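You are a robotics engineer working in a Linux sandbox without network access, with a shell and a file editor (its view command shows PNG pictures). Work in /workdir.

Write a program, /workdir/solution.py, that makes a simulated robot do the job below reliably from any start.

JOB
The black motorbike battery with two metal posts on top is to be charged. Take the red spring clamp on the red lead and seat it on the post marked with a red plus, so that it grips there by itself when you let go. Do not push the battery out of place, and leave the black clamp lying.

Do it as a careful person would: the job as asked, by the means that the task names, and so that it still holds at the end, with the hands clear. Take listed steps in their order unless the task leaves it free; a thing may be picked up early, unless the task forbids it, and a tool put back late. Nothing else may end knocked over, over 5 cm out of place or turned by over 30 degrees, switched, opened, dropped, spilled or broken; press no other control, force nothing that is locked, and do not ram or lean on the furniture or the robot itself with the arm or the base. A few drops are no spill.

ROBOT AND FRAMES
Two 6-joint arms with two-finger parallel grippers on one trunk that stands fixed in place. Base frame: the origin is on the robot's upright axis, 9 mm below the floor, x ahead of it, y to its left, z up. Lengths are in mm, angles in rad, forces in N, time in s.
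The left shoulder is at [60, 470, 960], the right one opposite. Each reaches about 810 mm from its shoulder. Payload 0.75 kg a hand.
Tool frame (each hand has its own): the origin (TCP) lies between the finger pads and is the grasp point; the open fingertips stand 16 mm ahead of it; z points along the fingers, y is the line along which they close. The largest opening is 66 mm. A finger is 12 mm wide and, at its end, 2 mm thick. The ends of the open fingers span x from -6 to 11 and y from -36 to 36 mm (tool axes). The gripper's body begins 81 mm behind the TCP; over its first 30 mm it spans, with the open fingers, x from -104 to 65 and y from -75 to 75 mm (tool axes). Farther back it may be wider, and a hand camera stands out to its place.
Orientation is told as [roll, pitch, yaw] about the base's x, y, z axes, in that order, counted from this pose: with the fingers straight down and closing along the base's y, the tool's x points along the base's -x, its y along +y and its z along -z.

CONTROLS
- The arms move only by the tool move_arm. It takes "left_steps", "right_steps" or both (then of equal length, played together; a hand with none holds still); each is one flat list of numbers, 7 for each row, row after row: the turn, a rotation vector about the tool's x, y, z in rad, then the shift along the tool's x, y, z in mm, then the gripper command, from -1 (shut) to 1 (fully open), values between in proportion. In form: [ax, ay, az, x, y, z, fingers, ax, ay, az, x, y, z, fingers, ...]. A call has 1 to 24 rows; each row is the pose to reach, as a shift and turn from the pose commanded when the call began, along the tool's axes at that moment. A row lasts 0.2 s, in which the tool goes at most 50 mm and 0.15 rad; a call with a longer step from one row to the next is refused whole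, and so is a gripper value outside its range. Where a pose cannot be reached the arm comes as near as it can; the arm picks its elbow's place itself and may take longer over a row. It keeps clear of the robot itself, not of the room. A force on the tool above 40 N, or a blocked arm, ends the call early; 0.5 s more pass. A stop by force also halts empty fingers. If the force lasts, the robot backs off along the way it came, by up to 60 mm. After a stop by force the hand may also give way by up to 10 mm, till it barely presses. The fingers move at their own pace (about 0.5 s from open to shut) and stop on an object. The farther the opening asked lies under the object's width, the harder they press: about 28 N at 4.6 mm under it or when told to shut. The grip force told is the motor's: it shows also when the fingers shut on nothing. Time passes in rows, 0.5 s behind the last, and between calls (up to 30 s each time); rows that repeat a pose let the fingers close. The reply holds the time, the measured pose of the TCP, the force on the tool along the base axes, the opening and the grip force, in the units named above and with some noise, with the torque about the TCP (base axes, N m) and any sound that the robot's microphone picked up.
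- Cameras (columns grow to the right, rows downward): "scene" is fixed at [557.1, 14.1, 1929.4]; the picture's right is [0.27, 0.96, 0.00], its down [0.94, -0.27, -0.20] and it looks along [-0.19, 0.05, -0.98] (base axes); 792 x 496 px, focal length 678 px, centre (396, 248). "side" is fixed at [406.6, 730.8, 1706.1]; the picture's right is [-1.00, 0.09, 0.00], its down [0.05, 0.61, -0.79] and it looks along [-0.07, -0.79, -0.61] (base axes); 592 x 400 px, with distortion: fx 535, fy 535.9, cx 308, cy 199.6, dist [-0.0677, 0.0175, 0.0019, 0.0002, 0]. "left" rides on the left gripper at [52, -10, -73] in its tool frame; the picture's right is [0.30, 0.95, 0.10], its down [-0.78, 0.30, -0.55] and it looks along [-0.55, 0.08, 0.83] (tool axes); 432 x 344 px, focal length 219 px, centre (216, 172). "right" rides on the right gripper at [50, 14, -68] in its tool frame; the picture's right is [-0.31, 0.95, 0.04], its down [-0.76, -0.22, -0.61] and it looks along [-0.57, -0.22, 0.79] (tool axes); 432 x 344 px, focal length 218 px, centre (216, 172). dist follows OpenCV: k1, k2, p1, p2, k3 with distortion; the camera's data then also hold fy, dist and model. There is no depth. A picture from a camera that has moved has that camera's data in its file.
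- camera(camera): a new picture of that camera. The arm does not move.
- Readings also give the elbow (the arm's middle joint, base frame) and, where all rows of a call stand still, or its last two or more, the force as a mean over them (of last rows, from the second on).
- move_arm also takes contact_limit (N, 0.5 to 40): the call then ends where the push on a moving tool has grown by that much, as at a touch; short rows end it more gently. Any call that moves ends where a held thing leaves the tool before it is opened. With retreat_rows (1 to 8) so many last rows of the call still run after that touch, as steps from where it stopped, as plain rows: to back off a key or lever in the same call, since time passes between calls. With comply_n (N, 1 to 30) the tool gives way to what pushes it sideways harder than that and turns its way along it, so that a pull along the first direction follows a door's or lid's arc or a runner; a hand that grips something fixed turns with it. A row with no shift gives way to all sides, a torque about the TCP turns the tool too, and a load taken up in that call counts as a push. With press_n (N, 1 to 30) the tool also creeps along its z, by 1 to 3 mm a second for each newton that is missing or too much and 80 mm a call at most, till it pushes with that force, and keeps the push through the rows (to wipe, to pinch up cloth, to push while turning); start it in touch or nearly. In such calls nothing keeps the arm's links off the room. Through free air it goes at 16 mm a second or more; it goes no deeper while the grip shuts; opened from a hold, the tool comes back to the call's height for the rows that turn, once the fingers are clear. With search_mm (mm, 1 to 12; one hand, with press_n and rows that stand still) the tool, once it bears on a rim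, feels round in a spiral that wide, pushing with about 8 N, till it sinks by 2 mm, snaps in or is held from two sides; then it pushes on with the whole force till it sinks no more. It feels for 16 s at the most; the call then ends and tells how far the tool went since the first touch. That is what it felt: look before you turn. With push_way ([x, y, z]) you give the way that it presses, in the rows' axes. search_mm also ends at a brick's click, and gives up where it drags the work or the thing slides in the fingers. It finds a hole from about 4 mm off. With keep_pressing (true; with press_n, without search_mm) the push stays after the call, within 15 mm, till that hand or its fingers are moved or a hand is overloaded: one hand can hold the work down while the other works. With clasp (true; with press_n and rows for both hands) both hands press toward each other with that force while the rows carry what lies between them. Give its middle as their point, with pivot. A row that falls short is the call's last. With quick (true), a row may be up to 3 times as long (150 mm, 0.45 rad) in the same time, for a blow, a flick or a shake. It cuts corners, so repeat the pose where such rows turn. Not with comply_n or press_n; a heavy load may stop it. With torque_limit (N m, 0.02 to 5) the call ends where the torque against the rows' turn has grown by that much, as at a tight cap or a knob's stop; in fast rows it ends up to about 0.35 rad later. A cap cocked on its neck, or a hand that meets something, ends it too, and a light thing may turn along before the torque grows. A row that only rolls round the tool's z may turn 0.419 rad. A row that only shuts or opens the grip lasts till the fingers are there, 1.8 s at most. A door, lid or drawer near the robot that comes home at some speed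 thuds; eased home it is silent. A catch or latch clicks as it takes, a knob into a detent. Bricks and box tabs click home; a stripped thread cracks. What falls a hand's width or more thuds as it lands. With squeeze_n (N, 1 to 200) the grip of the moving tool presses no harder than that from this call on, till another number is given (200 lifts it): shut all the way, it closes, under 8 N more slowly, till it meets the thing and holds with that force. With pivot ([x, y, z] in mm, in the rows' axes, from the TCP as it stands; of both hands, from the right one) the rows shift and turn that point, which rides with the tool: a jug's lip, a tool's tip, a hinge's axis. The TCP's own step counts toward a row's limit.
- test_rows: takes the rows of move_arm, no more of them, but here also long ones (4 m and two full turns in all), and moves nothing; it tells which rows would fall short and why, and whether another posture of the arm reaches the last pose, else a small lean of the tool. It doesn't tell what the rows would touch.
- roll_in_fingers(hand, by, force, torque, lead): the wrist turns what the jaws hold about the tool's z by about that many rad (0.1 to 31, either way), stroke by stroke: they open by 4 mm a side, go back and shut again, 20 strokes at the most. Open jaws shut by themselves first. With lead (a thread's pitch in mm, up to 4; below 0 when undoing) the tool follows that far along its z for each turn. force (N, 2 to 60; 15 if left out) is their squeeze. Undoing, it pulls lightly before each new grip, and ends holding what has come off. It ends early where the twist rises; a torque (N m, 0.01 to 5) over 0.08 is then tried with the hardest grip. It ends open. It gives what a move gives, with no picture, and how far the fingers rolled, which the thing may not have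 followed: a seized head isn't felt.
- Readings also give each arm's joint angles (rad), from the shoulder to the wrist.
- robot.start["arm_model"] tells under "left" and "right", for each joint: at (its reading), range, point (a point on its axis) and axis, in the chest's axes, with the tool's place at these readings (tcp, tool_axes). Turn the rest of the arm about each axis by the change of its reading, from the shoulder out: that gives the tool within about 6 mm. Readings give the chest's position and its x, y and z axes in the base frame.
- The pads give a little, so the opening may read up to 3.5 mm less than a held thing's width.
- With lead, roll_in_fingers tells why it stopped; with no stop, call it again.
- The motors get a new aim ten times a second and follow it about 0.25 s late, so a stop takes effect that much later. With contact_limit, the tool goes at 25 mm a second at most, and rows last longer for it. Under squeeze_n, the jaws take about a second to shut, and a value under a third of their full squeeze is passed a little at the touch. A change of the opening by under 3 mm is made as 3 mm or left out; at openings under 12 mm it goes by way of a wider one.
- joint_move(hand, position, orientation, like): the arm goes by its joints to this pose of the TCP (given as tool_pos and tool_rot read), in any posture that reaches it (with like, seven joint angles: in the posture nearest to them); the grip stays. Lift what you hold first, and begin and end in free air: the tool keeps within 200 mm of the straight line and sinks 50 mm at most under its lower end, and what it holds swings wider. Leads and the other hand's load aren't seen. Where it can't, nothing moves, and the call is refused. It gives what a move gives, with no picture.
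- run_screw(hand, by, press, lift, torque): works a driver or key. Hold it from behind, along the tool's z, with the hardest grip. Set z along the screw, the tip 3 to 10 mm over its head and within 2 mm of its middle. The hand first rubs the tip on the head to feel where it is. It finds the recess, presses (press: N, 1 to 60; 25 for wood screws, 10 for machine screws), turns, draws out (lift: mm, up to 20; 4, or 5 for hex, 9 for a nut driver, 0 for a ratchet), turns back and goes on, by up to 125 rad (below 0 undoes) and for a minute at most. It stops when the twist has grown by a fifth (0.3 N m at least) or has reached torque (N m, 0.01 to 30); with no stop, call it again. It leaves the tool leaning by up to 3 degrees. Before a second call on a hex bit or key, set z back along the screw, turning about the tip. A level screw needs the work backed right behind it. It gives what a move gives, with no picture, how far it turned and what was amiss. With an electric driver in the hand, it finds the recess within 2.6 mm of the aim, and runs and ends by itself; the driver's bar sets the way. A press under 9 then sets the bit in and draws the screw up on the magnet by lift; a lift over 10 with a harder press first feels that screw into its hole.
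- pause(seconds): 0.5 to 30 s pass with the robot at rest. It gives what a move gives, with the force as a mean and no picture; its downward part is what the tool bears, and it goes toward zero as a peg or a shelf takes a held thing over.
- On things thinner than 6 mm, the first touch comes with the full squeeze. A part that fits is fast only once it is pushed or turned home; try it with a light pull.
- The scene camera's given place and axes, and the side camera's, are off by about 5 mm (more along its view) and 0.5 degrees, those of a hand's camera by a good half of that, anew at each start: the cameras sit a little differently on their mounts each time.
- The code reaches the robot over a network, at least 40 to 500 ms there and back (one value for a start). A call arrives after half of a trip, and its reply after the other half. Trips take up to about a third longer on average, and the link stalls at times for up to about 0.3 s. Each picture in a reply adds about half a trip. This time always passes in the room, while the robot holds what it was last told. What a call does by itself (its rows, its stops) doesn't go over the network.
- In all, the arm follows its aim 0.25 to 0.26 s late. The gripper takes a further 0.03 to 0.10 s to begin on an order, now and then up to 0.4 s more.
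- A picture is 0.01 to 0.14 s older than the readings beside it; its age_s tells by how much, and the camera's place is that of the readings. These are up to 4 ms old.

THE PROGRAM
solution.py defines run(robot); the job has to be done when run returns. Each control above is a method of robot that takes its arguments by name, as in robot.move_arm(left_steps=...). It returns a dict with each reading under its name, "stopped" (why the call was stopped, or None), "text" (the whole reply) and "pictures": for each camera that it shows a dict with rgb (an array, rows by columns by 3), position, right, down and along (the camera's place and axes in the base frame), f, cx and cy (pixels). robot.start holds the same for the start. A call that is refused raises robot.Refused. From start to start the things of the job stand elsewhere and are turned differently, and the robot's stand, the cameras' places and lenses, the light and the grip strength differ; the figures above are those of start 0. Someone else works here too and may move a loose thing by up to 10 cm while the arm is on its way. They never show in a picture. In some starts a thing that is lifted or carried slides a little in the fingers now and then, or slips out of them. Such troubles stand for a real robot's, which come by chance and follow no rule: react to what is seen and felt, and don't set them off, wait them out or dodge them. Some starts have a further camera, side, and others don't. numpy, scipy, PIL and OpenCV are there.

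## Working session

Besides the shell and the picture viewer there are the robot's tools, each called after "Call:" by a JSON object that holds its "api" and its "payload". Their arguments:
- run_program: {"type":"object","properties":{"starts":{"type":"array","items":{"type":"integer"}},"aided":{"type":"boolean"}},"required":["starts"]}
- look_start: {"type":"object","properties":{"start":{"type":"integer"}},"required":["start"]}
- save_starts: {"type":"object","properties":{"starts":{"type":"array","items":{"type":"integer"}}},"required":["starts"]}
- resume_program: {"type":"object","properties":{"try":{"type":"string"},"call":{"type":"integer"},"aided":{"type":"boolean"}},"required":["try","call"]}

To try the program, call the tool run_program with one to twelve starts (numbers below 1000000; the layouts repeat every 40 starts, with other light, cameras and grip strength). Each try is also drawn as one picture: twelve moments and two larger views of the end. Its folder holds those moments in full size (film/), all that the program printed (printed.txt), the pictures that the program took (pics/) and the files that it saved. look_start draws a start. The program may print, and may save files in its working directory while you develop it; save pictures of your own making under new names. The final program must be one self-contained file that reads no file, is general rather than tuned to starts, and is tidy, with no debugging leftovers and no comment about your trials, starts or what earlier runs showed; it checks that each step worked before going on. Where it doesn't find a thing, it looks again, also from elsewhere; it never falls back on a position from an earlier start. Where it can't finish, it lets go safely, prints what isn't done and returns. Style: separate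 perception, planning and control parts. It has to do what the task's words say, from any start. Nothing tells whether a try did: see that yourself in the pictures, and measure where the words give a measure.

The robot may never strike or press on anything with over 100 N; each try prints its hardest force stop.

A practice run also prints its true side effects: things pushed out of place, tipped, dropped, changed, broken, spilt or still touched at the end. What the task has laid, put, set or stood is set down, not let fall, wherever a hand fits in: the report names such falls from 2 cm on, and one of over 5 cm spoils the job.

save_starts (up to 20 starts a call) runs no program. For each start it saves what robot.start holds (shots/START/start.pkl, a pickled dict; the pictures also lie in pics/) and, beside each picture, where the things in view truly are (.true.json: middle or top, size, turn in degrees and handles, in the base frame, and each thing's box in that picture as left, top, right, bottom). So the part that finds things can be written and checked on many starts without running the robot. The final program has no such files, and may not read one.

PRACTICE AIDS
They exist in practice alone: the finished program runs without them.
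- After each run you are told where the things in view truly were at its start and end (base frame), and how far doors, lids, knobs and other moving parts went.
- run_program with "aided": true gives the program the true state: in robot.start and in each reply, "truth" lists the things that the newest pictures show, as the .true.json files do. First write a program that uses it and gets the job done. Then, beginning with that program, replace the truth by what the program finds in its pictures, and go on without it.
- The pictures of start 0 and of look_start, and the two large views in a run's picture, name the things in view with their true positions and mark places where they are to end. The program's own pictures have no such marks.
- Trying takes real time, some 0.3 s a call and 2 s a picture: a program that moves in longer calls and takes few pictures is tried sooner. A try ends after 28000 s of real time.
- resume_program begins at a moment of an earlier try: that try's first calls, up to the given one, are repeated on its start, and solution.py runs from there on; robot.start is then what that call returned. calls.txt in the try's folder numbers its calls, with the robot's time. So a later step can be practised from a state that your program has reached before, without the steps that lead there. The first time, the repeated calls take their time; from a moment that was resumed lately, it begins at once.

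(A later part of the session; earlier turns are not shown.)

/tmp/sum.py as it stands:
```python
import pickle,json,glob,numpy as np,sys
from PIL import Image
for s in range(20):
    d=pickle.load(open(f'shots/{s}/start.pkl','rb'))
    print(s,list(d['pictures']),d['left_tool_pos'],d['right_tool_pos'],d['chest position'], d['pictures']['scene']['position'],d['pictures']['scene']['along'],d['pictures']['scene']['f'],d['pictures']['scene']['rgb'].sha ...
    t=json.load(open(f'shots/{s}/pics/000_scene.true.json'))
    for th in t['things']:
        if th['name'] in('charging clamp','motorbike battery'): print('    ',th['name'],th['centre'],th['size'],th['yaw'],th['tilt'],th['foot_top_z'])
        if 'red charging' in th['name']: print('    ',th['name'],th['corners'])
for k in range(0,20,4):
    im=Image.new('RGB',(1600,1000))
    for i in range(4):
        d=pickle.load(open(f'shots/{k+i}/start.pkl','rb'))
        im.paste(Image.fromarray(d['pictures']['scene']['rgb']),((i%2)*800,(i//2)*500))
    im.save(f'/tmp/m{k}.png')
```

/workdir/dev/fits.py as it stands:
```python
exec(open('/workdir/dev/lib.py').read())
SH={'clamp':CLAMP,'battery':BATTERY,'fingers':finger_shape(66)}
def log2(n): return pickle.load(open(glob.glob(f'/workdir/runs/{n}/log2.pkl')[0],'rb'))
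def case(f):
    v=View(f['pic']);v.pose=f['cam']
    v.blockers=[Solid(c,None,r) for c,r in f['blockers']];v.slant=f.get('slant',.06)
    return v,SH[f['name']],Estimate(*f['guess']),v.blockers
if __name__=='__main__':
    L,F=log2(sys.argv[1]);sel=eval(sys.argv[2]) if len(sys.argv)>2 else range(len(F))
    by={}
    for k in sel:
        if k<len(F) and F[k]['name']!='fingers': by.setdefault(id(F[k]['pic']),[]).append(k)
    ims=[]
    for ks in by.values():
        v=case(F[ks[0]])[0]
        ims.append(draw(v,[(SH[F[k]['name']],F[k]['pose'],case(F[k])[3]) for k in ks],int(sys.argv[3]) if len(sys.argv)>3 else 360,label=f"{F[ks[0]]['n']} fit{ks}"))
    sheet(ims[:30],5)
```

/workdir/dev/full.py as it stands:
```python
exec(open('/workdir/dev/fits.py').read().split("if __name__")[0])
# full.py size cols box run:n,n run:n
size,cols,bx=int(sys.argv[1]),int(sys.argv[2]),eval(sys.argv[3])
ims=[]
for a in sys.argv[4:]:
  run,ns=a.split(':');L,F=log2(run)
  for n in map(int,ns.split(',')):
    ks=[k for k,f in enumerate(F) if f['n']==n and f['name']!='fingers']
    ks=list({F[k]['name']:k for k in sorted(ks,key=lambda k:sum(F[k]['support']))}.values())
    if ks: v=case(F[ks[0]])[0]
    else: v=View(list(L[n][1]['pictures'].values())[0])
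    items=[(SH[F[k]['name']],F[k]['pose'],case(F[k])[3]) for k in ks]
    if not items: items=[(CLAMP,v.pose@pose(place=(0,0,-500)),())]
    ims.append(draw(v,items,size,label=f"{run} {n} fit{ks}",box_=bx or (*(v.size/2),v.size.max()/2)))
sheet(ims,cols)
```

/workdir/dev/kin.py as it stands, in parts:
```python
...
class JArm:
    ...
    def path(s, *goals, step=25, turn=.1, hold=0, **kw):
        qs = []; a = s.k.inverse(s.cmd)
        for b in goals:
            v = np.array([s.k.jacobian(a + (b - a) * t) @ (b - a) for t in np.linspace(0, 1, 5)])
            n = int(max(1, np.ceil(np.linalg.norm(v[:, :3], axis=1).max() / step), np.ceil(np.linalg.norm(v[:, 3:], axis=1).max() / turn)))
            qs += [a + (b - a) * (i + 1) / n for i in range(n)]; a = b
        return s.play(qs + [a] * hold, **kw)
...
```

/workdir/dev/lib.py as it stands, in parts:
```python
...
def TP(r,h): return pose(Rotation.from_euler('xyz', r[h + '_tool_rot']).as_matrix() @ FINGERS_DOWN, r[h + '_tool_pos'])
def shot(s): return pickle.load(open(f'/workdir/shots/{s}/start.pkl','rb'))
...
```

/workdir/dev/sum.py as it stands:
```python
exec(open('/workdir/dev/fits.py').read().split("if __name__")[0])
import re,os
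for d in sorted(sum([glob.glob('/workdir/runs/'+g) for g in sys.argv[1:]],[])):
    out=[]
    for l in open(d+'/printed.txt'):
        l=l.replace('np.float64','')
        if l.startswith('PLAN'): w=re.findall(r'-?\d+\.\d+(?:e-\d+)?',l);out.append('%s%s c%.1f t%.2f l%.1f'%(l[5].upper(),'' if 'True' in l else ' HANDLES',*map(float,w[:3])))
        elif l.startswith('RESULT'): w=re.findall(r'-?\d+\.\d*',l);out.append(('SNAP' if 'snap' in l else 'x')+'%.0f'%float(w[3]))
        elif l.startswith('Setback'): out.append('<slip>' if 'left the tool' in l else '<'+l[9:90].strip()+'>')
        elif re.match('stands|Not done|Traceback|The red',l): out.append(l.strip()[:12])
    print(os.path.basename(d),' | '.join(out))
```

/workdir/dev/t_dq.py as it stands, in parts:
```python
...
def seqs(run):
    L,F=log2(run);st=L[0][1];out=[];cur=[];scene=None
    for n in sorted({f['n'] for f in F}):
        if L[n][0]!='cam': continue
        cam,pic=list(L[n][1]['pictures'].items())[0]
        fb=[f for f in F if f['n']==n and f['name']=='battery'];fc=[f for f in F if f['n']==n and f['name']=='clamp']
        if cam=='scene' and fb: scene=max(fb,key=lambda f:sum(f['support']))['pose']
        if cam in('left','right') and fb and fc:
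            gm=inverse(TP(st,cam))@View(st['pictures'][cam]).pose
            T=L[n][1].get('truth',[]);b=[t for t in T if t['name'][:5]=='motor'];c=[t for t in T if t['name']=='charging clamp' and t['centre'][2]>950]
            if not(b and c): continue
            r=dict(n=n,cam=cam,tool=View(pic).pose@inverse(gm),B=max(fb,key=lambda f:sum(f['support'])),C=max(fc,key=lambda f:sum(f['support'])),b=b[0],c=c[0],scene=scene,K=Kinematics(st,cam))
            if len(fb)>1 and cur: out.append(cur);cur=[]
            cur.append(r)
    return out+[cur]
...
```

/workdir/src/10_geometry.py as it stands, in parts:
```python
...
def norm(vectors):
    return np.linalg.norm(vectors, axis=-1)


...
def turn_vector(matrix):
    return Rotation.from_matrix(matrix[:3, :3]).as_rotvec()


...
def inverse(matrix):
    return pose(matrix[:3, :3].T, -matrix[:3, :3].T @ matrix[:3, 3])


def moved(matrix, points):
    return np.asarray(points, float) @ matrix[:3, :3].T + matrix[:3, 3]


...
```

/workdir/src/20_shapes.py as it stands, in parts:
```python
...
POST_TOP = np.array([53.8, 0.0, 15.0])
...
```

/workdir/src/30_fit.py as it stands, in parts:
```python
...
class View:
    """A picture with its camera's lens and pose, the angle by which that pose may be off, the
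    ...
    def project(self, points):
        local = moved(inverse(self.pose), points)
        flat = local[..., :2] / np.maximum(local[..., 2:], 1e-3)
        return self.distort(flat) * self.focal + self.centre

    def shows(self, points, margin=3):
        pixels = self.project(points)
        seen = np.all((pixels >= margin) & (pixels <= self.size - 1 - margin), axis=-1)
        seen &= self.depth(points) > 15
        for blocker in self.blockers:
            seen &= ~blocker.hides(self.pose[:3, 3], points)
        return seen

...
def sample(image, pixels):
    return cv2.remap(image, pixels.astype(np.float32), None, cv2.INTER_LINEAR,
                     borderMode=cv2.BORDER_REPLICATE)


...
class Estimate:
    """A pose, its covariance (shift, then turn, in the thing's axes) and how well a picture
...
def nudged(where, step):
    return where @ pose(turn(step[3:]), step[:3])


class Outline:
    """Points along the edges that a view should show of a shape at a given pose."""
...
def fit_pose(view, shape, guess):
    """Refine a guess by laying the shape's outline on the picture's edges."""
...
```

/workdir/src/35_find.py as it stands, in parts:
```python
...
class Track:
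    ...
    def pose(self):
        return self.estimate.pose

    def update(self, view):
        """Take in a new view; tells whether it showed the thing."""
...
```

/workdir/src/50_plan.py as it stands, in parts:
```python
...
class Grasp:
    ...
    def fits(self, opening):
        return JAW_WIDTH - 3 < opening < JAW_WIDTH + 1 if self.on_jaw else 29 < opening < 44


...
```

View /tmp/a.png

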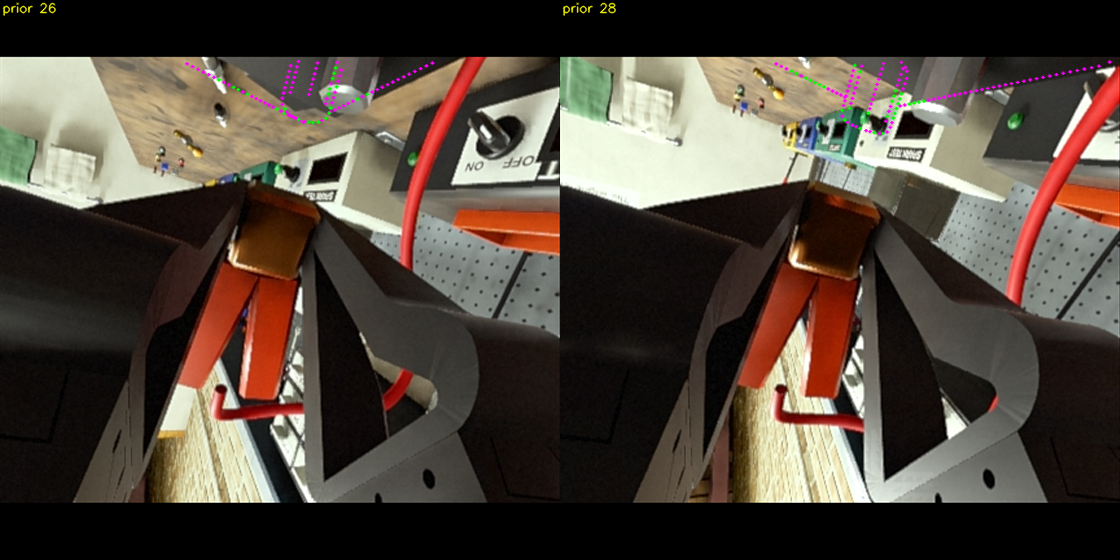

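```bash
cd /workdir && export OMP_NUM_THREADS=1 OPENBLAS_NUM_THREADS=1 && cat > dev/t_mount.py <<'E'
exec(open('/workdir/dev/fits.py').read().split("if __name__")[0])
import os
def edge(st,h):
    v=View(st['pictures'][h]);v.pose=inverse(TP(st,h))@v.pose;e=v.pose[:3,3]
    a=np.radians(np.arange(-30,40,.5))
    pts=e*(1,0,1)+90*np.c_[np.sin(a),0*a,np.cos(a)]
    return np.degrees(a[v.shows(pts)].max()),e.round(),round(v.focal[0])
for s in sorted(map(int,os.listdir('shots'))):
    st=shot(s);print(s,*edge(st,'left'),*edge(st,'right'))
for r in ('021_start43','021_start45','021_start47','021_start54'):
    st=log2(r)[0][0][1];print(r,*edge(st,'left'),*edge(st,'right'))
E
python dev/t_mount.py; cat dev/t_dq.py | head -30; python dev/sum.py '021*'
```

```text
0 5.5 [ 52.  -8. -74.] 219 3.0000000000000004 [ 51.  14. -68.] 218
1 -4.5 [ 53. -11. -75.] 233 1.5000000000000002 [ 52.  16. -67.] 225
2 6.000000000000001 [ 48. -15. -74.] 224 -2.5 [ 44.  18. -70.] 239
3 -1.5000000000000002 [ 49. -17. -74.] 231 -5.0 [ 47.  14. -69.] 243
4 -1.0 [ 50.  -6. -73.] 222 -1.5000000000000002 [ 47.   9. -69.] 229
5 -1.0 [ 50.  -7. -71.] 248 3.0000000000000004 [ 50.  10. -68.] 222
6 6.000000000000001 [ 49.  -6. -71.] 203 2.5 [ 52.   9. -73.] 229
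7 10.5 [ 51. -14. -71.] 203 0.5 [ 49.  19. -71.] 248
8 5.0 [ 54. -14. -73.] 226 0.5 [ 51.  11. -73.] 237
9 -0.5 [ 48. -12. -75.] 233 0.5 [ 56.  10. -71.] 254
10 -4.5 [ 50.  -6. -70.] 234 -1.5000000000000002 [ 54.  11. -74.] 225
11 5.0 [ 50. -14. -72.] 205 5.5 [ 48.  17. -70.] 218
12 3.5 [ 44. -11. -71.] 219 1.5000000000000002 [ 49.   9. -72.] 203
13 5.5 [ 49.  -7. -70.] 233 4.0 [ 49.  19. -71.] 229
14 3.5 [ 51. -17. -76.] 248 1.0 [ 52.  17. -74.] 236
15 -1.0 [ 47. -14. -72.] 250 5.0 [ 56.  14. -73.] 212
16 -3.0000000000000004 [ 50.  -6. -73.] 223 5.5 [ 56.  10. -75.] 236
17 3.0000000000000004 [ 51. -15. -71.] 215 -0.5 [ 52.  12. -74.] 231
18 8.0 [ 54. -10. -74.] 206 -4.0 [ 47.  10. -69.] 241
19 -1.0 [ 48.  -6. -73.] 256 -0.5 [ 50.  13. -71.] 210
021_start43 5.0 [ 48. -12. -73.] 213 -1.0 [ 49.  10. -71.] 240
021_start45 3.5 [ 48. -15. -74.] 203 2.0 [ 54.  11. -74.] 238
021_start47 -2.0 [ 46. -13. -74.] 226 -2.5 [ 52.  14. -71.] 245
021_start54 1.5000000000000002 [ 48. -10. -72.] 203 2.0 [ 55.  10. -70.] 247
exec(open('/workdir/dev/fits.py').read().split("if __name__")[0])
import os
def seqs(run):
    L,F=log2(run);st=L[0][1];out=[];cur=[];scene=None
    for n in sorted({f['n'] for f in F}):
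        if L[n][0]!='cam': continue
        cam,pic=list(L[n][1]['pictures'].items())[0]
        fb=[f for f in F if f['n']==n and f['name']=='battery'];fc=[f for f in F if f['n']==n and f['name']=='clamp']
        if cam=='scene' and fb: scene=max(fb,key=lambda f:sum(f['support']))['pose']
        if cam in('left','right') and fb and fc:
            gm=inverse(TP(st,cam))@View(st['pictures'][cam]).pose
            T=L[n][1].get('truth',[]);b=[t for t in T if t['name'][:5]=='motor'];c=[t for t in T if t['name']=='charging clamp' and t['centre'][2]>950]
            if not(b and c): continue
            r=dict(n=n,cam=cam,tool=View(pic).pose@inverse(gm),B=max(fb,key=lambda f:sum(f['support'])),C=max(fc,key=lambda f:sum(f['support'])),b=b[0],c=c[0],scene=scene,K=Kinematics(st,cam))
            if len(fb)>1 and cur: out.append(cur);cur=[]
            cur.append(r)
    return out+[cur]
if __name__=='__main__':
  for run in sys.argv[1:]:
    for S in seqs(run):
        if len(S)<4: continue
        last=S[3];K=last['K'];b=last['b']
        if last['C']['support'][0]<.6: continue
        mid=moved(inverse(last['tool'])@last['C']['pose'],Z*42.3)
        Bt=pose(turn(Z*np.radians(b['yaw'])),np.add(b['centre'],Z*53.5));true=moved(inverse(Bt),last['c']['centre'])
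        ax=turn(Z*np.radians(last['c']['yaw']+270-b['yaw'])).T
        print(run,last['n'],'btilt',b['tilt'])
        for r in S[:4]:
            rigid=moved(inverse(r['B']['pose'])@last['tool'],mid)
            W=r['scene'] if b['tilt'] else levelled(r['scene'])
021_start12 L c0.2 t0.30 l0.0 | SNAP35 | stands True | The red clam
021_start15 L c0.3 t0.37 l0.0 | <lost sight of the post.> | <lost sight of the post.> | <lost sight of the post.> | <lost sight of the post.> | <lost sight of the post.> | <lost sight of the post.> | SNAP21 | stands True | The red clam
021_start16 L c0.2 t0.30 l0.0 | SNAP21 | stands True | The red clam
021_start43 L c0.2 t0.30 l0.0 | SNAP18 | stands True | The red clam
021_start45 L c0.5 t0.30 l-0.1 | <lost sight of the post.> | <lost sight of the post.> | <lost sight of the post.> | <lost sight of the post.> | <lost sight of the post.> | <lost sight of the post.> | <lost sight of the post.> | SNAP23 | stands True | The red clam
021_start47 L c0.3 t0.23 l0.0 | <lost sight of the post.> | <lost sight of the post.> | <lost sight of the post.> | <lost sight of the post.> | <lost sight of the post.> | <lost sight of the post.> | <lost sight of the post.> | <lost sight of the post.> | Not done: th
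021_start54 L c0.2 t0.30 l0.0 | SNAP19 | stands True | The red clam
021_start9 L c0.2 t0.30 l0.0 | x35 | x36 | x35 | stands True | The red clam
```

```bash
cd /workdir && export OMP_NUM_THREADS=1 OPENBLAS_NUM_THREADS=1 && for r in 15 45; do grep -n -B12 -m1 "lost sight" runs/021_start$r/printed.txt | grep -v "held tip\|clamp \[" | cut -c1-150; done; sed -n '/find_post/,$p' runs/021_start9/printed.txt | grep -v "held tip\|clamp \[" | cut -c1-170
```

```text
56-      fit25 battery [417.5 -51.5 948.6] d [ 41.9  37.5 -40.4] [ 2.1  5.2 11.1] Q 0.11
57-23 l line_up>settle 50.6 [528.7, 14.6, 1047.4] e,w 0.87 0.808 F [-4.3, 4.0, 2.0] gap 20.9  
58-24 cam left ([532.0, 3.0, 1074.0], -167.0, 13) ([483.0, 25.0, 941.0], -17.0, 2)
61-      fit27 battery [ 484.3   -8.4 1005.5] d [ 13.6 -32.   11.7] [-2.7 -3.1 -2.4] Q 0.25
62-seat miss [ 2.01  0.16 20.78] [-0.02 -0.23  0.  ]
63-25 l line_up>settle 54.7 [531.0, 16.8, 1045.4] e,w 1.01 0.744 F [-6.9, 4.4, 1.1] gap 20.9  
64-26 cam left ([534.0, 10.0, 1074.0], -167.0, 2) ([483.0, 25.0, 941.0], -17.0, 2)
67-      fit29 battery [ 473.3    4.1 1000.5] d [ -0.8 -23.3   7.1] [-0.8 -0.2  1.1] Q 0.31
68:Setback: lost sight of the post.
56-      fit26 battery [432.5  49.3 998.4] d [-3.5 -9.9  3.8] [ 0.7 -2.3 -1.9] Q 0.33
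57-22 l line_up>settle 41.8 [525.6, 46.5, 1053.2] e,w 0.94 0.906 F [-4.3, 4.0, 1.7] gap 21.1  
58-23 cam left ([529.0, 33.0, 1084.0], -167.0, 13) ([480.0, 56.0, 948.0], -18.0, 2)
61-      fit28 battery [504.1  46.8 999.8] d [29.4 -2.5  2.3] [-1.3  0.8  1.8] Q 0.17
62-seat miss [ 0.87 -0.87 22.85] [-0.   -0.23 -0.  ]
63-24 l line_up>settle 45.4 [525.2, 49.0, 1044.4] e,w 1.1 0.84 F [2.8, 0.0, 5.8] gap 21.1  
64-25 cam left ([528.0, 41.0, 1077.0], -167.0, 3) ([480.0, 56.0, 948.0], -18.0, 2)
67-      fit30 battery [ 473.6   27.9 1001.9] d [  7.  -30.5   5.3] [-1.9 -1.6 -0.9] Q 0.27
68:Setback: lost sight of the post.
20 l find_post>travel 32.9 [509.1, 132.5, 1095.5] e,w 1.02 1.04 F [-6.09, 3.59, -2.06] gap 21.0  
21 cam left ([519.0, 117.0, 1119.0], -157.0, 30) ([517.0, 59.0, 950.0], 34.0, 3)
      fit23 battery [ 516.5   57.3 1001.7] d [ 6.1  3.  -5.5] [-0.1 -4.9  0.7] Q 0.92
      fit24 battery [ 517.5   55.4 1000.2] d [-0.8 -6.7 -7. ] [-0.2 -3.4  6.1] Q 0.91
22 l line_up>settle 36.8 [556.2, 89.1, 1059.3] e,w 1.07 0.703 F [1.8, -0.2, 6.1] gap 21.0  
23 cam left ([563.0, 79.0, 1087.0], -156.0, 16) ([520.0, 54.0, 950.0], 29.0, 3)
      fit39 battery [517.6  49.6 999.4] d [-3.7 -6.9 -1.9] [-0.   0.5 -5.1] Q 0.89
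seat miss [12.54 -1.48 25.34] [ 0.01 -0.26  0.08]
24 l line_up>settle 41.2 [558.2, 81.0, 1053.4] e,w 1.13 0.705 F [2.2, 1.0, 5.9] gap 21.0  
25 cam left ([565.0, 72.0, 1083.0], -160.0, 14) ([521.0, 52.0, 950.0], 28.0, 3)
      fit54 battery [516.5  47.5 997.7] d [-2.1 -1.3 -1.6] [ 0.8  0.2 -1.7] Q 0.89
seat miss [ 7.54 -0.81 20.6 ] [ 0.01 -0.23  0.04]
26 l line_up>settle 45.9 [559.7, 76.7, 1056.3] e,w 1.2 0.777 F [2.6, -1.2, 4.8] gap 21.0  
27 cam left ([566.0, 74.0, 1090.0], -161.0, 3) ([522.0, 49.0, 950.0], 25.0, 3)
      fit56 battery [510.5  44.5 996.2] d [-6.8  0.2 -1. ] [-0.4  0.7 -0.4] Q 0.27
seat miss [-0.03 -1.11 24.76] [-0.   -0.01  0.  ]
28 l push_on>settle 48.7 [559.0, 73.7, 1036.0] e,w 1.22 0.782 F [2.1, -1.1, 5.2] gap 21.0  
29 l push_on>settle 51.6 [558.6, 75.3, 1038.7] e,w 1.22 0.78 F [0.3, 1.5, 4.6] gap 21.0  
30 l push_on>settle 54.6 [559.9, 76.9, 1036.3] e,w 1.23 0.777 F [0.7, -0.4, 4.7] gap 21.0  
31 l push_on>settle 57.6 [558.7, 76.4, 1036.2] e,w 1.23 0.778 F [0.4, -0.5, 4.9] gap 21.0  
AT [-0.02  0.36  4.59]
32 l push_on>press 60.1 [557.4, 76.6, 1029.1] e,w 1.25 0.785 F [-6.35, 2.59, 10.03] gap 21.0  
33 l push_on>press 62.6 [557.7, 76.6, 1028.9] e,w 1.25 0.785 F [-1.49, 0.53, 20.62] gap 21.0  
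34 l push_on>press 64.9 [558.1, 77.0, 1028.7] e,w 1.25 0.784 F [-6.8, 4.92, 26.6] gap 21.0  
35 l push_on>press 67.1 [558.4, 76.9, 1028.4] e,w 1.25 0.782 F [-1.19, 3.09, 34.97] gap 21.0  
RESULT 22.97506373890045 [-1.19  3.09 34.97]  [-0.32  0.86 -3.21]
36 cam left ([564.0, 74.0, 1063.0], -161.0, 3) ([523.0, 49.0, 949.0], 25.0, 2)
37 l push_on>press 72.6 [557.5, 76.3, 1029.6] e,w 1.24 0.789 F [4.07, -1.31, 3.26] gap 21.0  
38 l push_on>press 73.3 [557.5, 76.3, 1029.6] e,w 1.24 0.789 F [3.88, -1.23, 3.61] gap 21.0  
39 l line_up>settle 76.9 [557.7, 77.5, 1059.3] e,w 1.2 0.789 F [1.7, -1.1, 4.7] gap 21.0  
40 cam left ([564.0, 75.0, 1093.0], -162.0, 3) ([522.0, 49.0, 950.0], 25.0, 3)
      fit58 battery [515.6  45.5 997.9] d [-1.7 -1.4  0.4] [ 0.8  0.8 -0.2] Q 0.76
seat miss [ 3.51 -0.22 28.25] [-0.02  0.01 -0.  ]
41 l push_on>settle 79.8 [557.6, 75.4, 1033.2] e,w 1.24 0.789 F [-4.9, 2.2, 3.6] gap 21.0  
42 l push_on>settle 83.0 [559.3, 76.3, 1037.7] e,w 1.22 0.801 F [1.4, -1.0, 4.4] gap 21.0  
43 l push_on>settle 86.0 [558.0, 75.9, 1036.9] e,w 1.23 0.792 F [1.3, -0.5, 4.3] gap 21.0  
AT [-0.01 -0.23  5.81]
44 l push_on>press 88.5 [558.0, 76.3, 1028.9] e,w 1.24 0.796 F [-8.82, 3.41, 10.09] gap 21.0  
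45 l push_on>press 90.9 [558.3, 76.4, 1028.5] e,w 1.24 0.796 F [-6.32, 3.5, 18.72] gap 21.0  
46 l push_on>press 93.3 [558.5, 76.5, 1028.4] e,w 1.24 0.794 F [-11.46, 6.85, 26.32] gap 21.0  
47 l push_on>press 95.2 [558.9, 76.2, 1028.0] e,w 1.24 0.791 F [-5.12, 4.49, 31.56] gap 21.0  
48 l push_on>press 96.8 [559.0, 76.1, 1027.9] e,w 1.24 0.791 F [-4.47, 3.8, 36.15] gap 21.0  
RESULT 23.740703331142715 [-4.47  3.8  36.15]  [ 0.99 -0.03 -3.19]
49 cam left ([565.0, 74.0, 1063.0], -162.0, 2) ([522.0, 49.0, 949.0], 25.0, 2)
50 l push_on>press 102.2 [557.6, 76.1, 1029.0] e,w 1.24 0.799 F [-5.94, 1.83, 2.39] gap 21.0  
51 l push_on>press 103.0 [557.6, 76.1, 1029.0] e,w 1.24 0.799 F [-6.38, 2.03, 2.26] gap 21.0  
52 l line_up>settle 106.6 [557.8, 74.7, 1056.7] e,w 1.19 0.778 F [0.9, 0.2, 4.4] gap 21.0  
53 cam left ([564.0, 72.0, 1090.0], -162.0, 2) ([522.0, 49.0, 950.0], 25.0, 3)
      fit60 battery [516.   44.4 997.2] d [-0.2 -1.1 -0.7] [-0.4  0.1 -0.4] Q 0.52
seat miss [ 2.35  0.96 26.63] [ 0.   -0.01  0.01]
54 l push_on>settle 109.4 [563.1, 69.3, 1037.1] e,w 1.18 0.775 F [1.8, -0.7, 5.5] gap 21.0  
55 l push_on>settle 112.4 [557.2, 71.4, 1033.3] e,w 1.22 0.777 F [2.6, 0.0, 4.5] gap 21.0  
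56 l push_on>settle 115.5 [561.0, 69.4, 1033.8] e,w 1.19 0.777 F [-2.2, 1.0, 3.9] gap 21.0  
57 l push_on>settle 118.7 [561.5, 71.4, 1034.7] e,w 1.2 0.775 F [2.2, -0.3, 4.7] gap 21.0  
AT [0.81 0.96 4.58]
58 l push_on>press 121.3 [560.6, 70.0, 1031.0] e,w 1.21 0.777 F [-0.57, -0.11, 12.42] gap 21.0  
59 l push_on>press 123.6 [561.0, 70.1, 1030.2] e,w 1.21 0.775 F [-3.82, 2.6, 18.66] gap 21.0  
60 l push_on>press 126.0 [561.2, 70.2, 1030.0] e,w 1.21 0.775 F [-5.17, 2.34, 28.03] gap 21.0  
61 l push_on>press 128.2 [561.5, 70.2, 1029.7] e,w 1.21 0.773 F [-8.32, 4.71, 35.23] gap 21.0  
RESULT 22.480912957879422 [-8.32  4.71 35.23]  [ 0.81 -0.24 -0.42]
62 cam left ([568.0, 66.0, 1063.0], -161.0, 6) ([522.0, 49.0, 949.0], 25.0, 2)
63 l push_on>press 133.6 [561.0, 70.2, 1029.9] e,w 1.2 0.778 F [3.72, 1.16, 4.94] gap 21.0  snap
64 l release>let_go>set_opening 135.8 [561.1, 70.3, 1029.9] e,w 1.2 0.778 F [-2.72, 1.48, -0.28] gap 65.8  
65 l release>let_go 138.4 [543.1, 133.1, 1045.1] e,w 1.39 0.88 F [16.8, -8.0, -3.7] gap 65.8  
66 cam left ([566.0, 69.0, 1063.0], -162.0, 3) ([522.0, 49.0, 950.0], 25.0, 3)
      fit61 fingers [ 545.1  133.8 1046.1] d [-0.9  2.2 -0.7] [-0.4 -0.2  0. ] Q 0.69
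67 l park>travel 145.4 [402.6, 329.9, 1168.1] e,w 1.38 1.41 F [2.1, -1.6, -7.9] gap 65.8  
68 l park>travel 148.3 [323.6, 471.8, 1205.8] e,w 1.36 1.656 F [3.49, -0.87, -5.07] gap 65.8  
69 cam scene ([566.0, 69.0, 1063.0], -162.0, 3) ([522.0, 49.0, 950.0], 25.0, 3)
stands True
The red clamp grips the plus post.
cpu 12.116048694
                                                                                                                                                                          
```

```bash
cd /workdir && export OMP_NUM_THREADS=1 OPENBLAS_NUM_THREADS=1 && grep -n "cam left" runs/021_start15/printed.txt | sed -n 5,12p | cut -c1-40;  grep -n "cam left" runs/021_start45/printed.txt | sed -n 5,12p | cut -c1-40; python dev/full.py 432 3 None 021_start15:22,24,26 021_start45:21,23,25 021_start9:21,23,27
```

```text
39:17 cam left ([483.0, 25.0, 941.0], -1
46:20 cam left ([406.0, 188.0, 1026.0], 
51:22 cam left ([507.0, 67.0, 1080.0], -
58:24 cam left ([532.0, 3.0, 1074.0], -1
64:26 cam left ([534.0, 10.0, 1074.0], -
72:28 cam left ([534.0, 10.0, 1074.0], -
77:30 cam left ([510.0, 75.0, 1079.0], -
83:32 cam left ([532.0, 2.0, 1081.0], -1
39:16 cam left ([480.0, 56.0, 948.0], -1
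46:19 cam left ([375.0, 198.0, 1037.0], 
51:21 cam left ([484.0, 106.0, 1103.0], 
58:23 cam left ([529.0, 33.0, 1084.0], -
64:25 cam left ([528.0, 41.0, 1077.0], -
72:27 cam left ([528.0, 41.0, 1077.0], -
77:29 cam left ([492.0, 106.0, 1100.0], 
83:31 cam left ([527.0, 30.0, 1086.0], -
```

View /tmp/a.png

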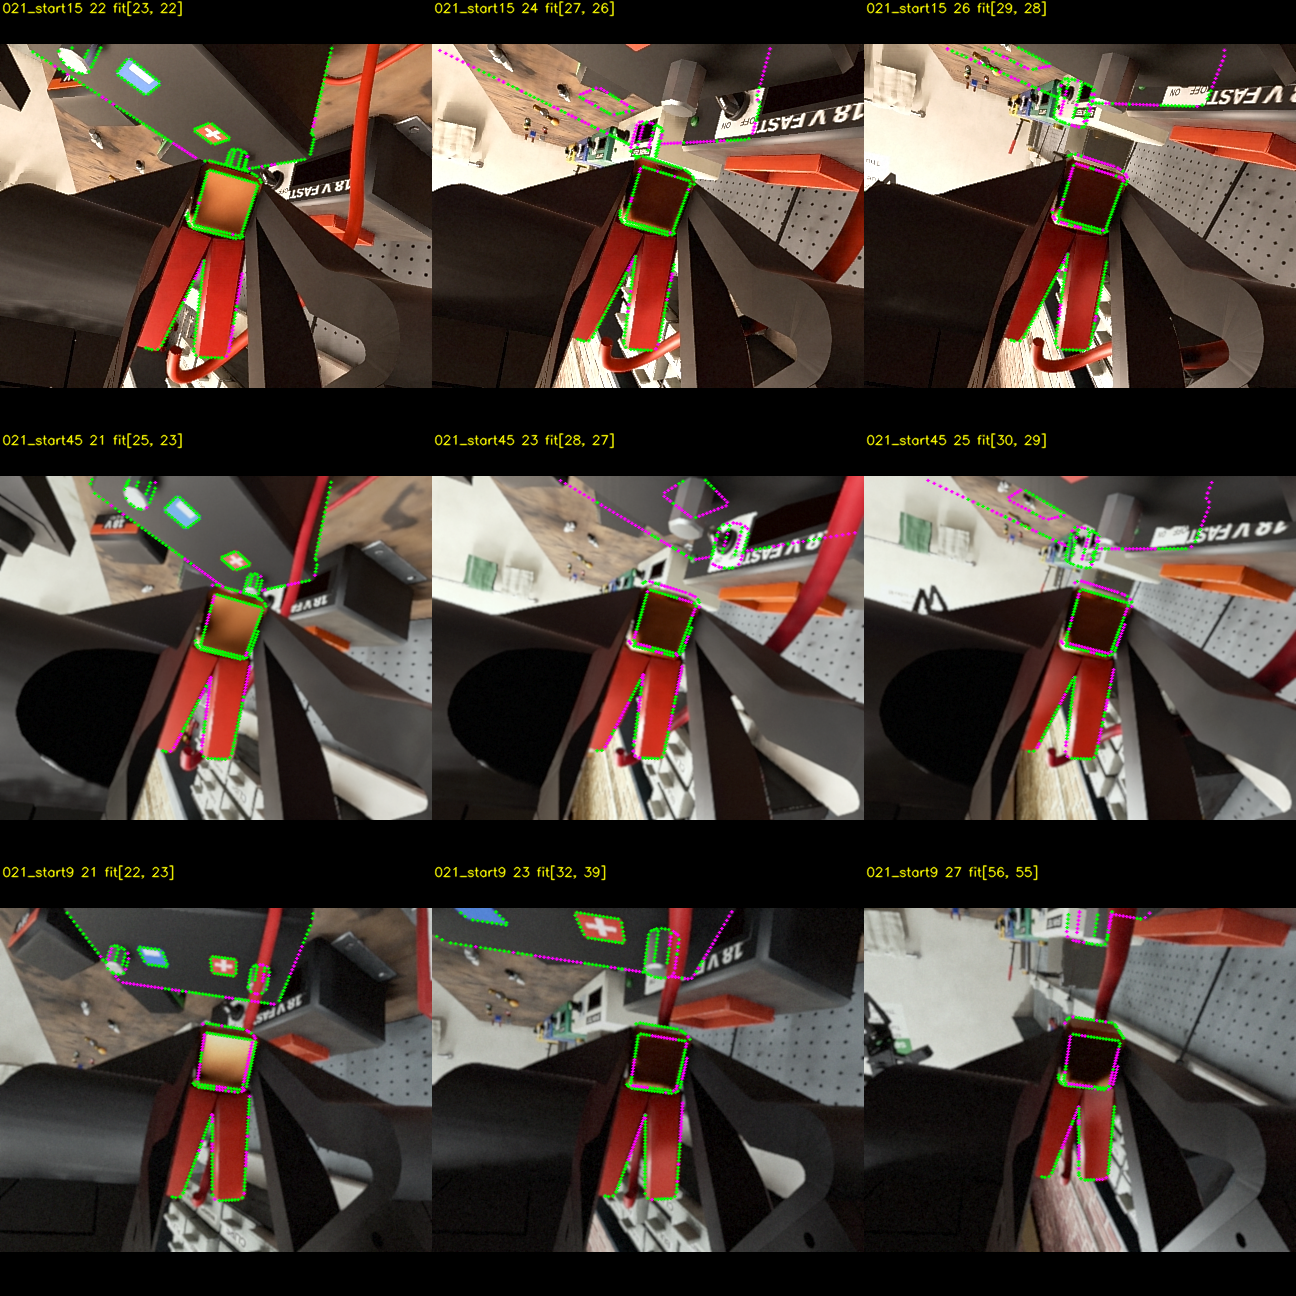

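```bash
cd /workdir && cat dev/gold.py dev/ev.py; ls runs | tr '\n' ' ' | tail -c 900; cat src/10_geometry.py | sed -n 1,124p
```

```text
__name__='x';exec(open('/workdir/dev/ev.py').read())
import os
RUNS=sys.argv[1:]
G=pickle.load(open('/workdir/dev/gold.pkl','rb')) if os.path.exists('/workdir/dev/gold.pkl') else {}
ims=[]
for run in RUNS:
    for seq in sequences(run):
        for it in seq[1:8]:
            if not it['b'] or not true_rel(it): continue
            v,_,g,bl=case(it['b'][0]);B=it['b'][0]['pose'];C=it['c'][0]['pose'];rel=true_rel(it)[0]
            if norm(moved(inverse(B)@C,43*Z)-rel)>15 or (inverse(B)@v.pose)[2,3]<9: continue
            t=time.time();es=[fit_pose(v,BATTERY,Estimate(B,spread(.1,.001)).loosened(a,b,B@pose(place=POST_TOP)),bl) for a,b in((2,.03),(3,.05),(4,.04))]
            e=max(es,key=lambda e:sum(e.support.values()));B=e.pose
            err=turn(Z*heading((inverse(B)@C)[:3,0])).T@(moved(inverse(B)@C,43*Z)-rel)
            print(run,it['n'],f"h {(inverse(B)@v.pose)[2,3]:.0f}",err.round(1),np.array(list(e.support.values())),np.array([norm(moved(x.pose,POST_TOP)-moved(B,POST_TOP)) for x in es]).round(1),round((time.time()-t)/3,2))
            G[run,it['n']]=dict(it['b'][0],pose=B,tool=it['tool'],rel=rel)
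            ims.append(draw(v,[(BATTERY,B,bl)],480,label=f"{run} {it['n']}",box_=(216,216,216))[:200])
pickle.dump(G,open('/workdir/dev/gold.pkl','wb'));sheet(ims,4)
exec(open('/workdir/dev/fits.py').read().split("if __name__")[0])
def sequences(run):
    """lists of (n, view, tool, opening, truth, clampfit, batteryfits) from the last open look on"""
    L,F=log2(run);last=dict(L[0][1]);out=[];cur=None;pre=None
    given={h:inverse(TP(last,h))@View(last['pictures'][h]).pose for h in('left','right')}
    for n,(t,r) in enumerate(L):
        if t=='move': last.update(r)
        if t!='cam': continue
        h=list(r['pictures'])[0]
        fs=[f for f in F if f['n']==n and f['name']!='fingers']
        if h not in given or not fs: continue
        tool=View(r['pictures'][h]).pose@inverse(given[h]);gap=last[h+'_finger_gap']
        item=dict(n=n,run=run,h=h,view=case(fs[0])[0],tool=tool,gap=gap,truth=r.get('truth',[]),c=[f for f in fs if f['name']=='clamp'],b=sorted([f for f in fs if f['name']=='battery'],key=lambda f:-sum(f['support'])))
        if gap>30: pre,cur=item,None
        else:
            if cur is None: cur=[pre];out.append(cur)
            cur.append(item)
    return out
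def true_rel(it):
    b=[t for t in it['truth'] if t['name'][:5]=='motor'];c=[t for t in it['truth'] if t['name']=='charging clamp' and t['centre'][2]>1000]
    if b and c: return turn(Z*np.radians(b[0]['yaw'])).T@(np.subtract(c[0]['centre'],b[0]['centre']))-52*Z,c[0]['tilt'],b[0]['tilt']
if __name__=='__main__':
  for run in sys.argv[1:]:
    for seq in sequences(run):
        print('==',run,seq[0]['h'],'pre',moved(inverse(seq[0]['c'][0]['pose'])@seq[0]['tool'],FINGERTIP))
        for it in seq[1:8]:
            C=it['c'][0]['pose'];H=inverse(C)@it['tool'];s=f"{it['n']} tip {moved(H,FINGERTIP).round(1)} {turn_vector(H@inverse(Grasp(True,0).pose))}"
            if it['b'] and true_rel(it):
                B=it['b'][0]['pose'];rel,tilt,bt=true_rel(it);e=turn(Z*heading((inverse(B)@C)[:3,0])).T@(moved(inverse(B)@C,43*Z)-rel)
                s+=f" cam h {(inverse(B)@it['view'].pose)[2,3]:.0f} err {e.round(1)} tilt {angle_between(B[:3,2],C[:3,2])*57.3:.0f}/{tilt}({bt}) S {np.array(it['b'][0]['support']).round(1)}"
            print('  ',s)
002_start2 003_start2 004_start2 005_start2 006_start2 007_start2 008_start2 009_start2 010_start2 010_start5 011_start2 012_start2 013_start2 014_start2 015_start2 015_start3 016_start2 017_start14 017_start2 017_start5 017_start7 018_start0 018_start18 018_start2 019_start1 019_start10 019_start11 019_start13 019_start17 019_start19 019_start6 020_start1 020_start13 020_start17 020_start4 020_start6 020_start8 021_start12 021_start15 021_start16 021_start43 021_start45 021_start47 021_start54 021_start9 """Seat the red charging clamp on the plus post of the motorbike battery.

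The hand takes the lying clamp by its copper jaw, stands it upright over the post, lines the
two up in its own camera and pushes until the clamp snaps on.
Lengths are in mm, angles in rad, forces in N; a pose is a 4 x 4 matrix.
"""
import itertools
from dataclasses import dataclass
from functools import lru_cache

import cv2
import numpy as np
from scipy.spatial import ConvexHull
from scipy.spatial.transform import Rotation

# ==================================================================================================
# Geometry
# ==================================================================================================

X, Y, Z = np.eye(3)
FINGERS_DOWN = np.diag([-1.0, 1.0, -1.0])
HALF_TURN = np.diag([-1.0, -1.0, 1.0, 1.0])


def norm(vectors):
    return np.linalg.norm(vectors, axis=-1)


def unit(vectors):
    return vectors / np.maximum(norm(vectors), 1e-9)[..., None]


def turn(vector):
    return Rotation.from_rotvec(vector).as_matrix()


def turn_vector(matrix):
    return Rotation.from_matrix(matrix[:3, :3]).as_rotvec()


def angle_between(a, b):
    return np.arccos(np.clip(unit(a) @ unit(b), -1, 1))


def heading(vector):
    return np.arctan2(vector[1], vector[0])


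def pose(axes=np.eye(3), place=(0, 0, 0)):
    matrix = np.eye(4)
    matrix[:3, :3], matrix[:3, 3] = axes, place
    return matrix


def inverse(matrix):
    return pose(matrix[:3, :3].T, -matrix[:3, :3].T @ matrix[:3, 3])


def moved(matrix, points):
    return np.asarray(points, float) @ matrix[:3, :3].T + matrix[:3, 3]


def shifted(matrix, by):
    return pose(matrix[:3, :3], matrix[:3, 3] + by)


def apart(one, other):
    """The distance and the angle between two poses."""
    step = inverse(one) @ other
    return np.array([norm(step[:3, 3]), norm(turn_vector(step))])


def levelled(matrix, resting=np.eye(3)):
    """The pose at the same place and heading that rests as given on a level surface."""
    return pose(turn(Z * heading(matrix[:3, :3] @ resting[0])) @ resting, matrix[:3, 3])


def grid(*values):
    return np.array(list(itertools.product(*values)), float)


def box(size, middle=(0, 0, 0), axes=np.eye(3)):
    return moved(pose(axes, middle), grid(*[(-s / 2, s / 2) for s in size]))


class Solid:
    """A convex part: the hull of some corners, grown by a rounding radius."""

    def __init__(self, corners, finish=None, rounding=0.0):
        self.corners, self.finish, self.rounding = corners, finish, rounding
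        hull = ConvexHull(corners)
        self.planes = hull.equations
        edges = [(face, other, *np.delete(hull.simplices[face], k))
                 for (face, k), other in np.ndenumerate(hull.neighbors)
                 if other > face and self.planes[face, :3] @ self.planes[other, :3] < 0.999]
        self.edge_faces, self.edge_ends = np.hsplit(np.array(edges), 2)

    def placed(self, where):
        return Solid(moved(where, self.corners), self.finish, self.rounding)

    def heights(self, points):
        return points @ self.planes[:, :3].T + self.planes[:, 3]

    def distance(self, points):
        """A lower bound on each point's distance from the part, negative inside it."""
        return self.heights(points).max(axis=-1) - self.rounding

    def visible_edges(self, eye):
        """The silhouette and, on a faceted part, the long creases that face the eye."""
        facing = (self.heights(eye) > 0)[self.edge_faces].sum(axis=1)
        edges = self.corners[self.edge_ends]
        creases = self.finish.faceted & (facing == 2) & (norm(edges[:, 1] - edges[:, 0]) > 10)
        return edges[(facing == 1) | creases]

    def hides(self, eye, points):
        """Whether the part lies on the line of sight to each point."""
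        near = self.heights(eye) - self.rounding
        rise = self.heights(points) - self.rounding - near
        crossing = -near / np.where(rise == 0, 1e-9, rise)
        enters = np.where(rise < 0, crossing, 0).max(axis=-1)
        leaves = np.where(rise >= 0, crossing, 1).min(axis=-1)
        return enters < np.minimum(leaves, 1 - 1e-4)
```

```bash
cd /workdir && export OMP_NUM_THREADS=1 OPENBLAS_NUM_THREADS=1 && cat > dev/gold2.py <<'E'
exec(open('/workdir/dev/fits.py').read().split("if __name__")[0])
import os
from multiprocessing import Pool
cv2.setNumThreads(1)
def maha(g,p):
    d=inverse(g.pose)@p;d=np.r_[d[:3,3],turn_vector(d)];return np.sqrt(d@np.linalg.solve(g.covariance,d))
RUNS=sorted(os.path.basename(d) for g in os.environ.get('R','01[89]_*,02*').split(',') for d in glob.glob('/workdir/runs/'+g) if '019_start13' not in d)
C=[]
for run in RUNS:
    L,F=log2(run);cnt=0
    for k,f in enumerate(F):
        if f['name']=='battery' and f.get('slant',0)>.05 and sum(g['n']==f['n'] and g['name']=='battery' for g in F)==1:
            cnt+=1
            if cnt<=(6 if run[-2:] in('15','45','47') else 3): C.append(dict(f,run=run,k=k))
def one(i):
    f=C[i];v,sh,g,_=case(f);rng=np.random.default_rng(0);root=np.linalg.cholesky(g.covariance)
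    es=[Estimate(f['pose'],f['cov'],f['support'][0])]
    if es[0].quality<.7:
      for j in range(24):
        es.append(fit_pose(v,sh,Estimate(nudged(g.pose,root@rng.standard_normal(6)*.8),g.covariance/4)))
    e=max(es,key=lambda e:e.quality-.02*maha(g,e.pose))
    return dict(f,gold=e.pose,q=e.quality,m=maha(g,e.pose))
with Pool(2) as p: G=p.map(one,range(len(C)))
for g in G:
    if g['support'][0]<.7: print(g['run'],g['n'],'%.2f -> %.2f m %.1f'%(g['support'][0],g['q'],g['m']))
print(len(G),np.percentile([g['m'] for g in G],[50,90,100]))
pickle.dump([g for g in G if g['q']>.6],open('/workdir/dev/gold2.pkl','wb'))
E
time python dev/gold2.py
```

```text
018_start0 27 0.57 -> 0.93 m 1.2
019_start1 46 0.66 -> 0.74 m 0.7
021_start15 24 0.25 -> 0.70 m 0.4
021_start15 26 0.31 -> 0.86 m 0.3
021_start15 32 0.24 -> 0.62 m 0.6
021_start15 34 0.30 -> 0.84 m 0.2
021_start15 40 0.22 -> 0.64 m 0.5
021_start15 42 0.29 -> 0.88 m 0.3
021_start16 28 0.65 -> 0.76 m 2.7
021_start45 23 0.17 -> 0.46 m 0.5
021_start45 25 0.27 -> 0.78 m 0.5
021_start45 31 0.19 -> 0.61 m 0.3
021_start45 33 0.22 -> 0.77 m 0.3
021_start45 39 0.19 -> 0.66 m 0.3
021_start45 41 0.22 -> 0.94 m 0.4
021_start47 26 0.25 -> 0.71 m 1.7
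021_start47 28 0.24 -> 0.43 m 1.2
021_start47 34 0.24 -> 0.57 m 1.9
021_start47 36 0.23 -> 0.43 m 1.7
021_start47 42 0.25 -> 0.60 m 1.8
021_start47 44 0.23 -> 0.44 m 1.9
021_start9 27 0.27 -> 0.59 m 1.8
78 [0.87 2.25 3.55]
real	0m32.469s
user	0m53.389s
sys	0m0.254s
```

```bash
cd /workdir && export OMP_NUM_THREADS=1 OPENBLAS_NUM_THREADS=1 && cat > dev/b1.py <<'E'
exec(open('/workdir/dev/fits.py').read().split("if __name__")[0])
from multiprocessing import Pool
cv2.setNumThreads(1)
G=pickle.load(open('/workdir/dev/gold2.pkl','rb'))
P=dict(lam=0,pw=.3,pn=0,sat=30,two=0)
def search_pose(view, shape, guess, count=200):
    random = np.random.default_rng(0)
    root = np.linalg.cholesky(guess.covariance)
    steps, leader = 1.3 * random.standard_normal((10 * count, 6)), np.zeros(6)
    for blur in (3, 2.2, 1.6, 1.2, 0.9):
        outline = Outline(view, shape, nudged(guess.pose, root @ leader))
        if len(outline.pixels) < 10:
            break
        soft, out = cv2.GaussianBlur(view.rgb, (0, 0), blur), blur * outline.normals
        side=out[:,::-1]*[1,-1]
        def score(steps):
            pixels = outline.pixels + np.tensordot(steps - leader, outline.motion @ root, (1, 2))
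            contrast = outline.contrast(sample(soft, pixels + out) - sample(soft, pixels - out))
            sat=P['sat']
            if P['lam']:
                d=sample(soft, pixels + side) - sample(soft, pixels - side)
                sat=sat+P['lam']*np.sqrt(np.einsum('...i,...i',d,d))
            m=contrast / (contrast + sat)
            if P['two']: m=m*m*2
            return m @ outline.weights - (P['pw']+P['pn']*outline.weights.sum()) * np.sum(steps**2, axis=1)
        scores = score(steps)
        order = np.argsort(-scores)[:count]
        steps, scores = steps[order], scores[order]
        for _ in range(10):
            one, other = steps[random.integers(count, size=(2, count))]
            good = steps[random.choice(np.argsort(-scores)[:count // 6], count)]
            young = steps + random.uniform(0.4, 0.9, (count, 1)) * (good - steps + one - other)
            young_scores = score(young)
            better = young_scores > scores
            steps[better], scores[better] = young[better], young_scores[better]
        leader = steps[scores.argmax()].copy()
    return nudged(guess.pose, root @ leader)
def one(i):
    f=G[i];v,sh,g,_=case(f);rng=np.random.default_rng(i);root=np.linalg.cholesky(g.covariance);out=[]
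    for j in range(3):
        e=fit_pose(v,sh,g if j==0 else Estimate(nudged(f['gold'],root@rng.standard_normal(6)*.7),g.covariance))
        out.append(norm(v.project(moved(e.pose,POST_TOP))-v.project(moved(f['gold'],POST_TOP)))<3)
    return out
if __name__=='__main__':
  P0=dict(P)
  for a in sys.argv[1:]:
    P.update(P0);P.update(eval(f'dict({a})'));t=time.time()
    with Pool(2) as p: R=np.array(p.map(one,range(len(G))))
    print(a,'fails',(~R).sum(0),'of',len(G),'t',round(time.time()-t),[G[i]['run'][9:]+':%d'%G[i]['n'] for i in np.where(~R.all(1))[0]][:14],flush=True)
E
python dev/b1.py '' 'pn=.01' 'lam=2' 'lam=4,sat=15' 'lam=4,sat=15,pn=.005' 'lam=2,sat=10,two=1'
```

```text
 fails [13 13 13] of 72 t 14 ['15:24', '15:26', '15:32', '15:34', '15:40', '15:42', '16:24', '45:25', '45:31', '45:33', '45:39', '45:41', '47:26', '47:42']
pn=.01 fails [10 10  7] of 72 t 13 ['15:24', '15:26', '15:32', '15:34', '15:40', '15:42', '16:28', '45:25', '45:31', '45:39', '47:26', '47:42']
lam=2 fails [ 8  8 11] of 72 t 18 ['15:24', '15:26', '15:32', '15:34', '15:40', '15:42', '16:28', '45:31', '45:39', '47:26', '47:42']
lam=4,sat=15 fails [ 7  7 10] of 72 t 17 ['15:24', '15:32', '15:34', '15:40', '15:42', '16:28', '45:31', '45:39', '45:41', '47:26', '47:42']
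lam=4,sat=15,pn=.005 fails [0 1 4] of 72 t 17 ['15:42', '45:39', '47:26', '47:42']
lam=2,sat=10,two=1 fails [ 9 11 10] of 72 t 18 ['15:24', '15:26', '15:32', '15:34', '15:40', '15:42', '16:28', '45:31', '45:39', '47:26', '47:42']
```

```bash
cd /workdir && export OMP_NUM_THREADS=1 OPENBLAS_NUM_THREADS=1 && python - <<'E'
s=open('dev/b1.py').read()
s=s.replace("two=0)","two=0,base=0)").replace("            return m @","            if P['base']: m=np.where(np.all((pixels>2)&(pixels<view.size-3),axis=-1),m,P['base'])\n            return m @")
open('dev/b1.py','w').write(s)
E
python dev/b1.py 'lam=4,sat=15,pn=.01' 'lam=4,sat=15,pn=.005,base=.3' 'lam=4,sat=8,pn=.005' 'lam=4,sat=4,pn=.005' 'lam=4,sat=8,base=.3' 'lam=4,sat=8,pn=.005,base=.3' 'lam=8,sat=10,pn=.005,base=.25' 'lam=3,sat=6,pn=.005,two=1,base=.3' 'lam=4,sat=8,pw=.8'
```

```text
lam=4,sat=15,pn=.01 fails [1 1 4] of 72 t 17 ['15:42', '16:28', '45:39', '47:26', '47:42']
lam=4,sat=15,pn=.005,base=.3 fails [2 5 6] of 72 t 21 ['15:26', '15:34', '15:40', '16:26', '45:33', '45:39', '45:41', '47:26', '47:42']
lam=4,sat=8,pn=.005 fails [1 1 5] of 72 t 18 ['15:42', '16:26', '16:28', '45:39', '47:26', '47:42']
lam=4,sat=4,pn=.005 fails [1 1 6] of 72 t 18 ['18:53', '15:42', '16:26', '16:28', '45:39', '47:26', '47:42']
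lam=4,sat=8,base=.3 fails [ 4 10  9] of 72 t 19 ['12:28', '15:24', '15:26', '15:32', '15:34', '15:40', '15:42', '16:28', '45:25', '45:31', '45:39', '45:41', '47:26', '47:42']
lam=4,sat=8,pn=.005,base=.3 fails [1 1 4] of 72 t 19 ['18:53', '15:34', '15:40', '16:26', '45:39', '47:26']
lam=8,sat=10,pn=.005,base=.25 fails [4 5 5] of 72 t 20 ['18:55', '15:26', '15:34', '15:40', '16:26', '45:33', '45:39', '45:41', '47:26', '47:42']
lam=3,sat=6,pn=.005,two=1,base=.3 fails [1 2 4] of 72 t 21 ['15:34', '16:28', '45:39', '47:26', '47:42']
lam=4,sat=8,pw=.8 fails [1 1 5] of 72 t 17 ['15:24', '15:42', '16:26', '45:39', '47:26', '47:42']
```

```bash
cd /workdir && export OMP_NUM_THREADS=1 OPENBLAS_NUM_THREADS=1 && python dev/full.py 640 2 '(396,330,260)' 021_start9:3,69
```

```text
(no output)
```

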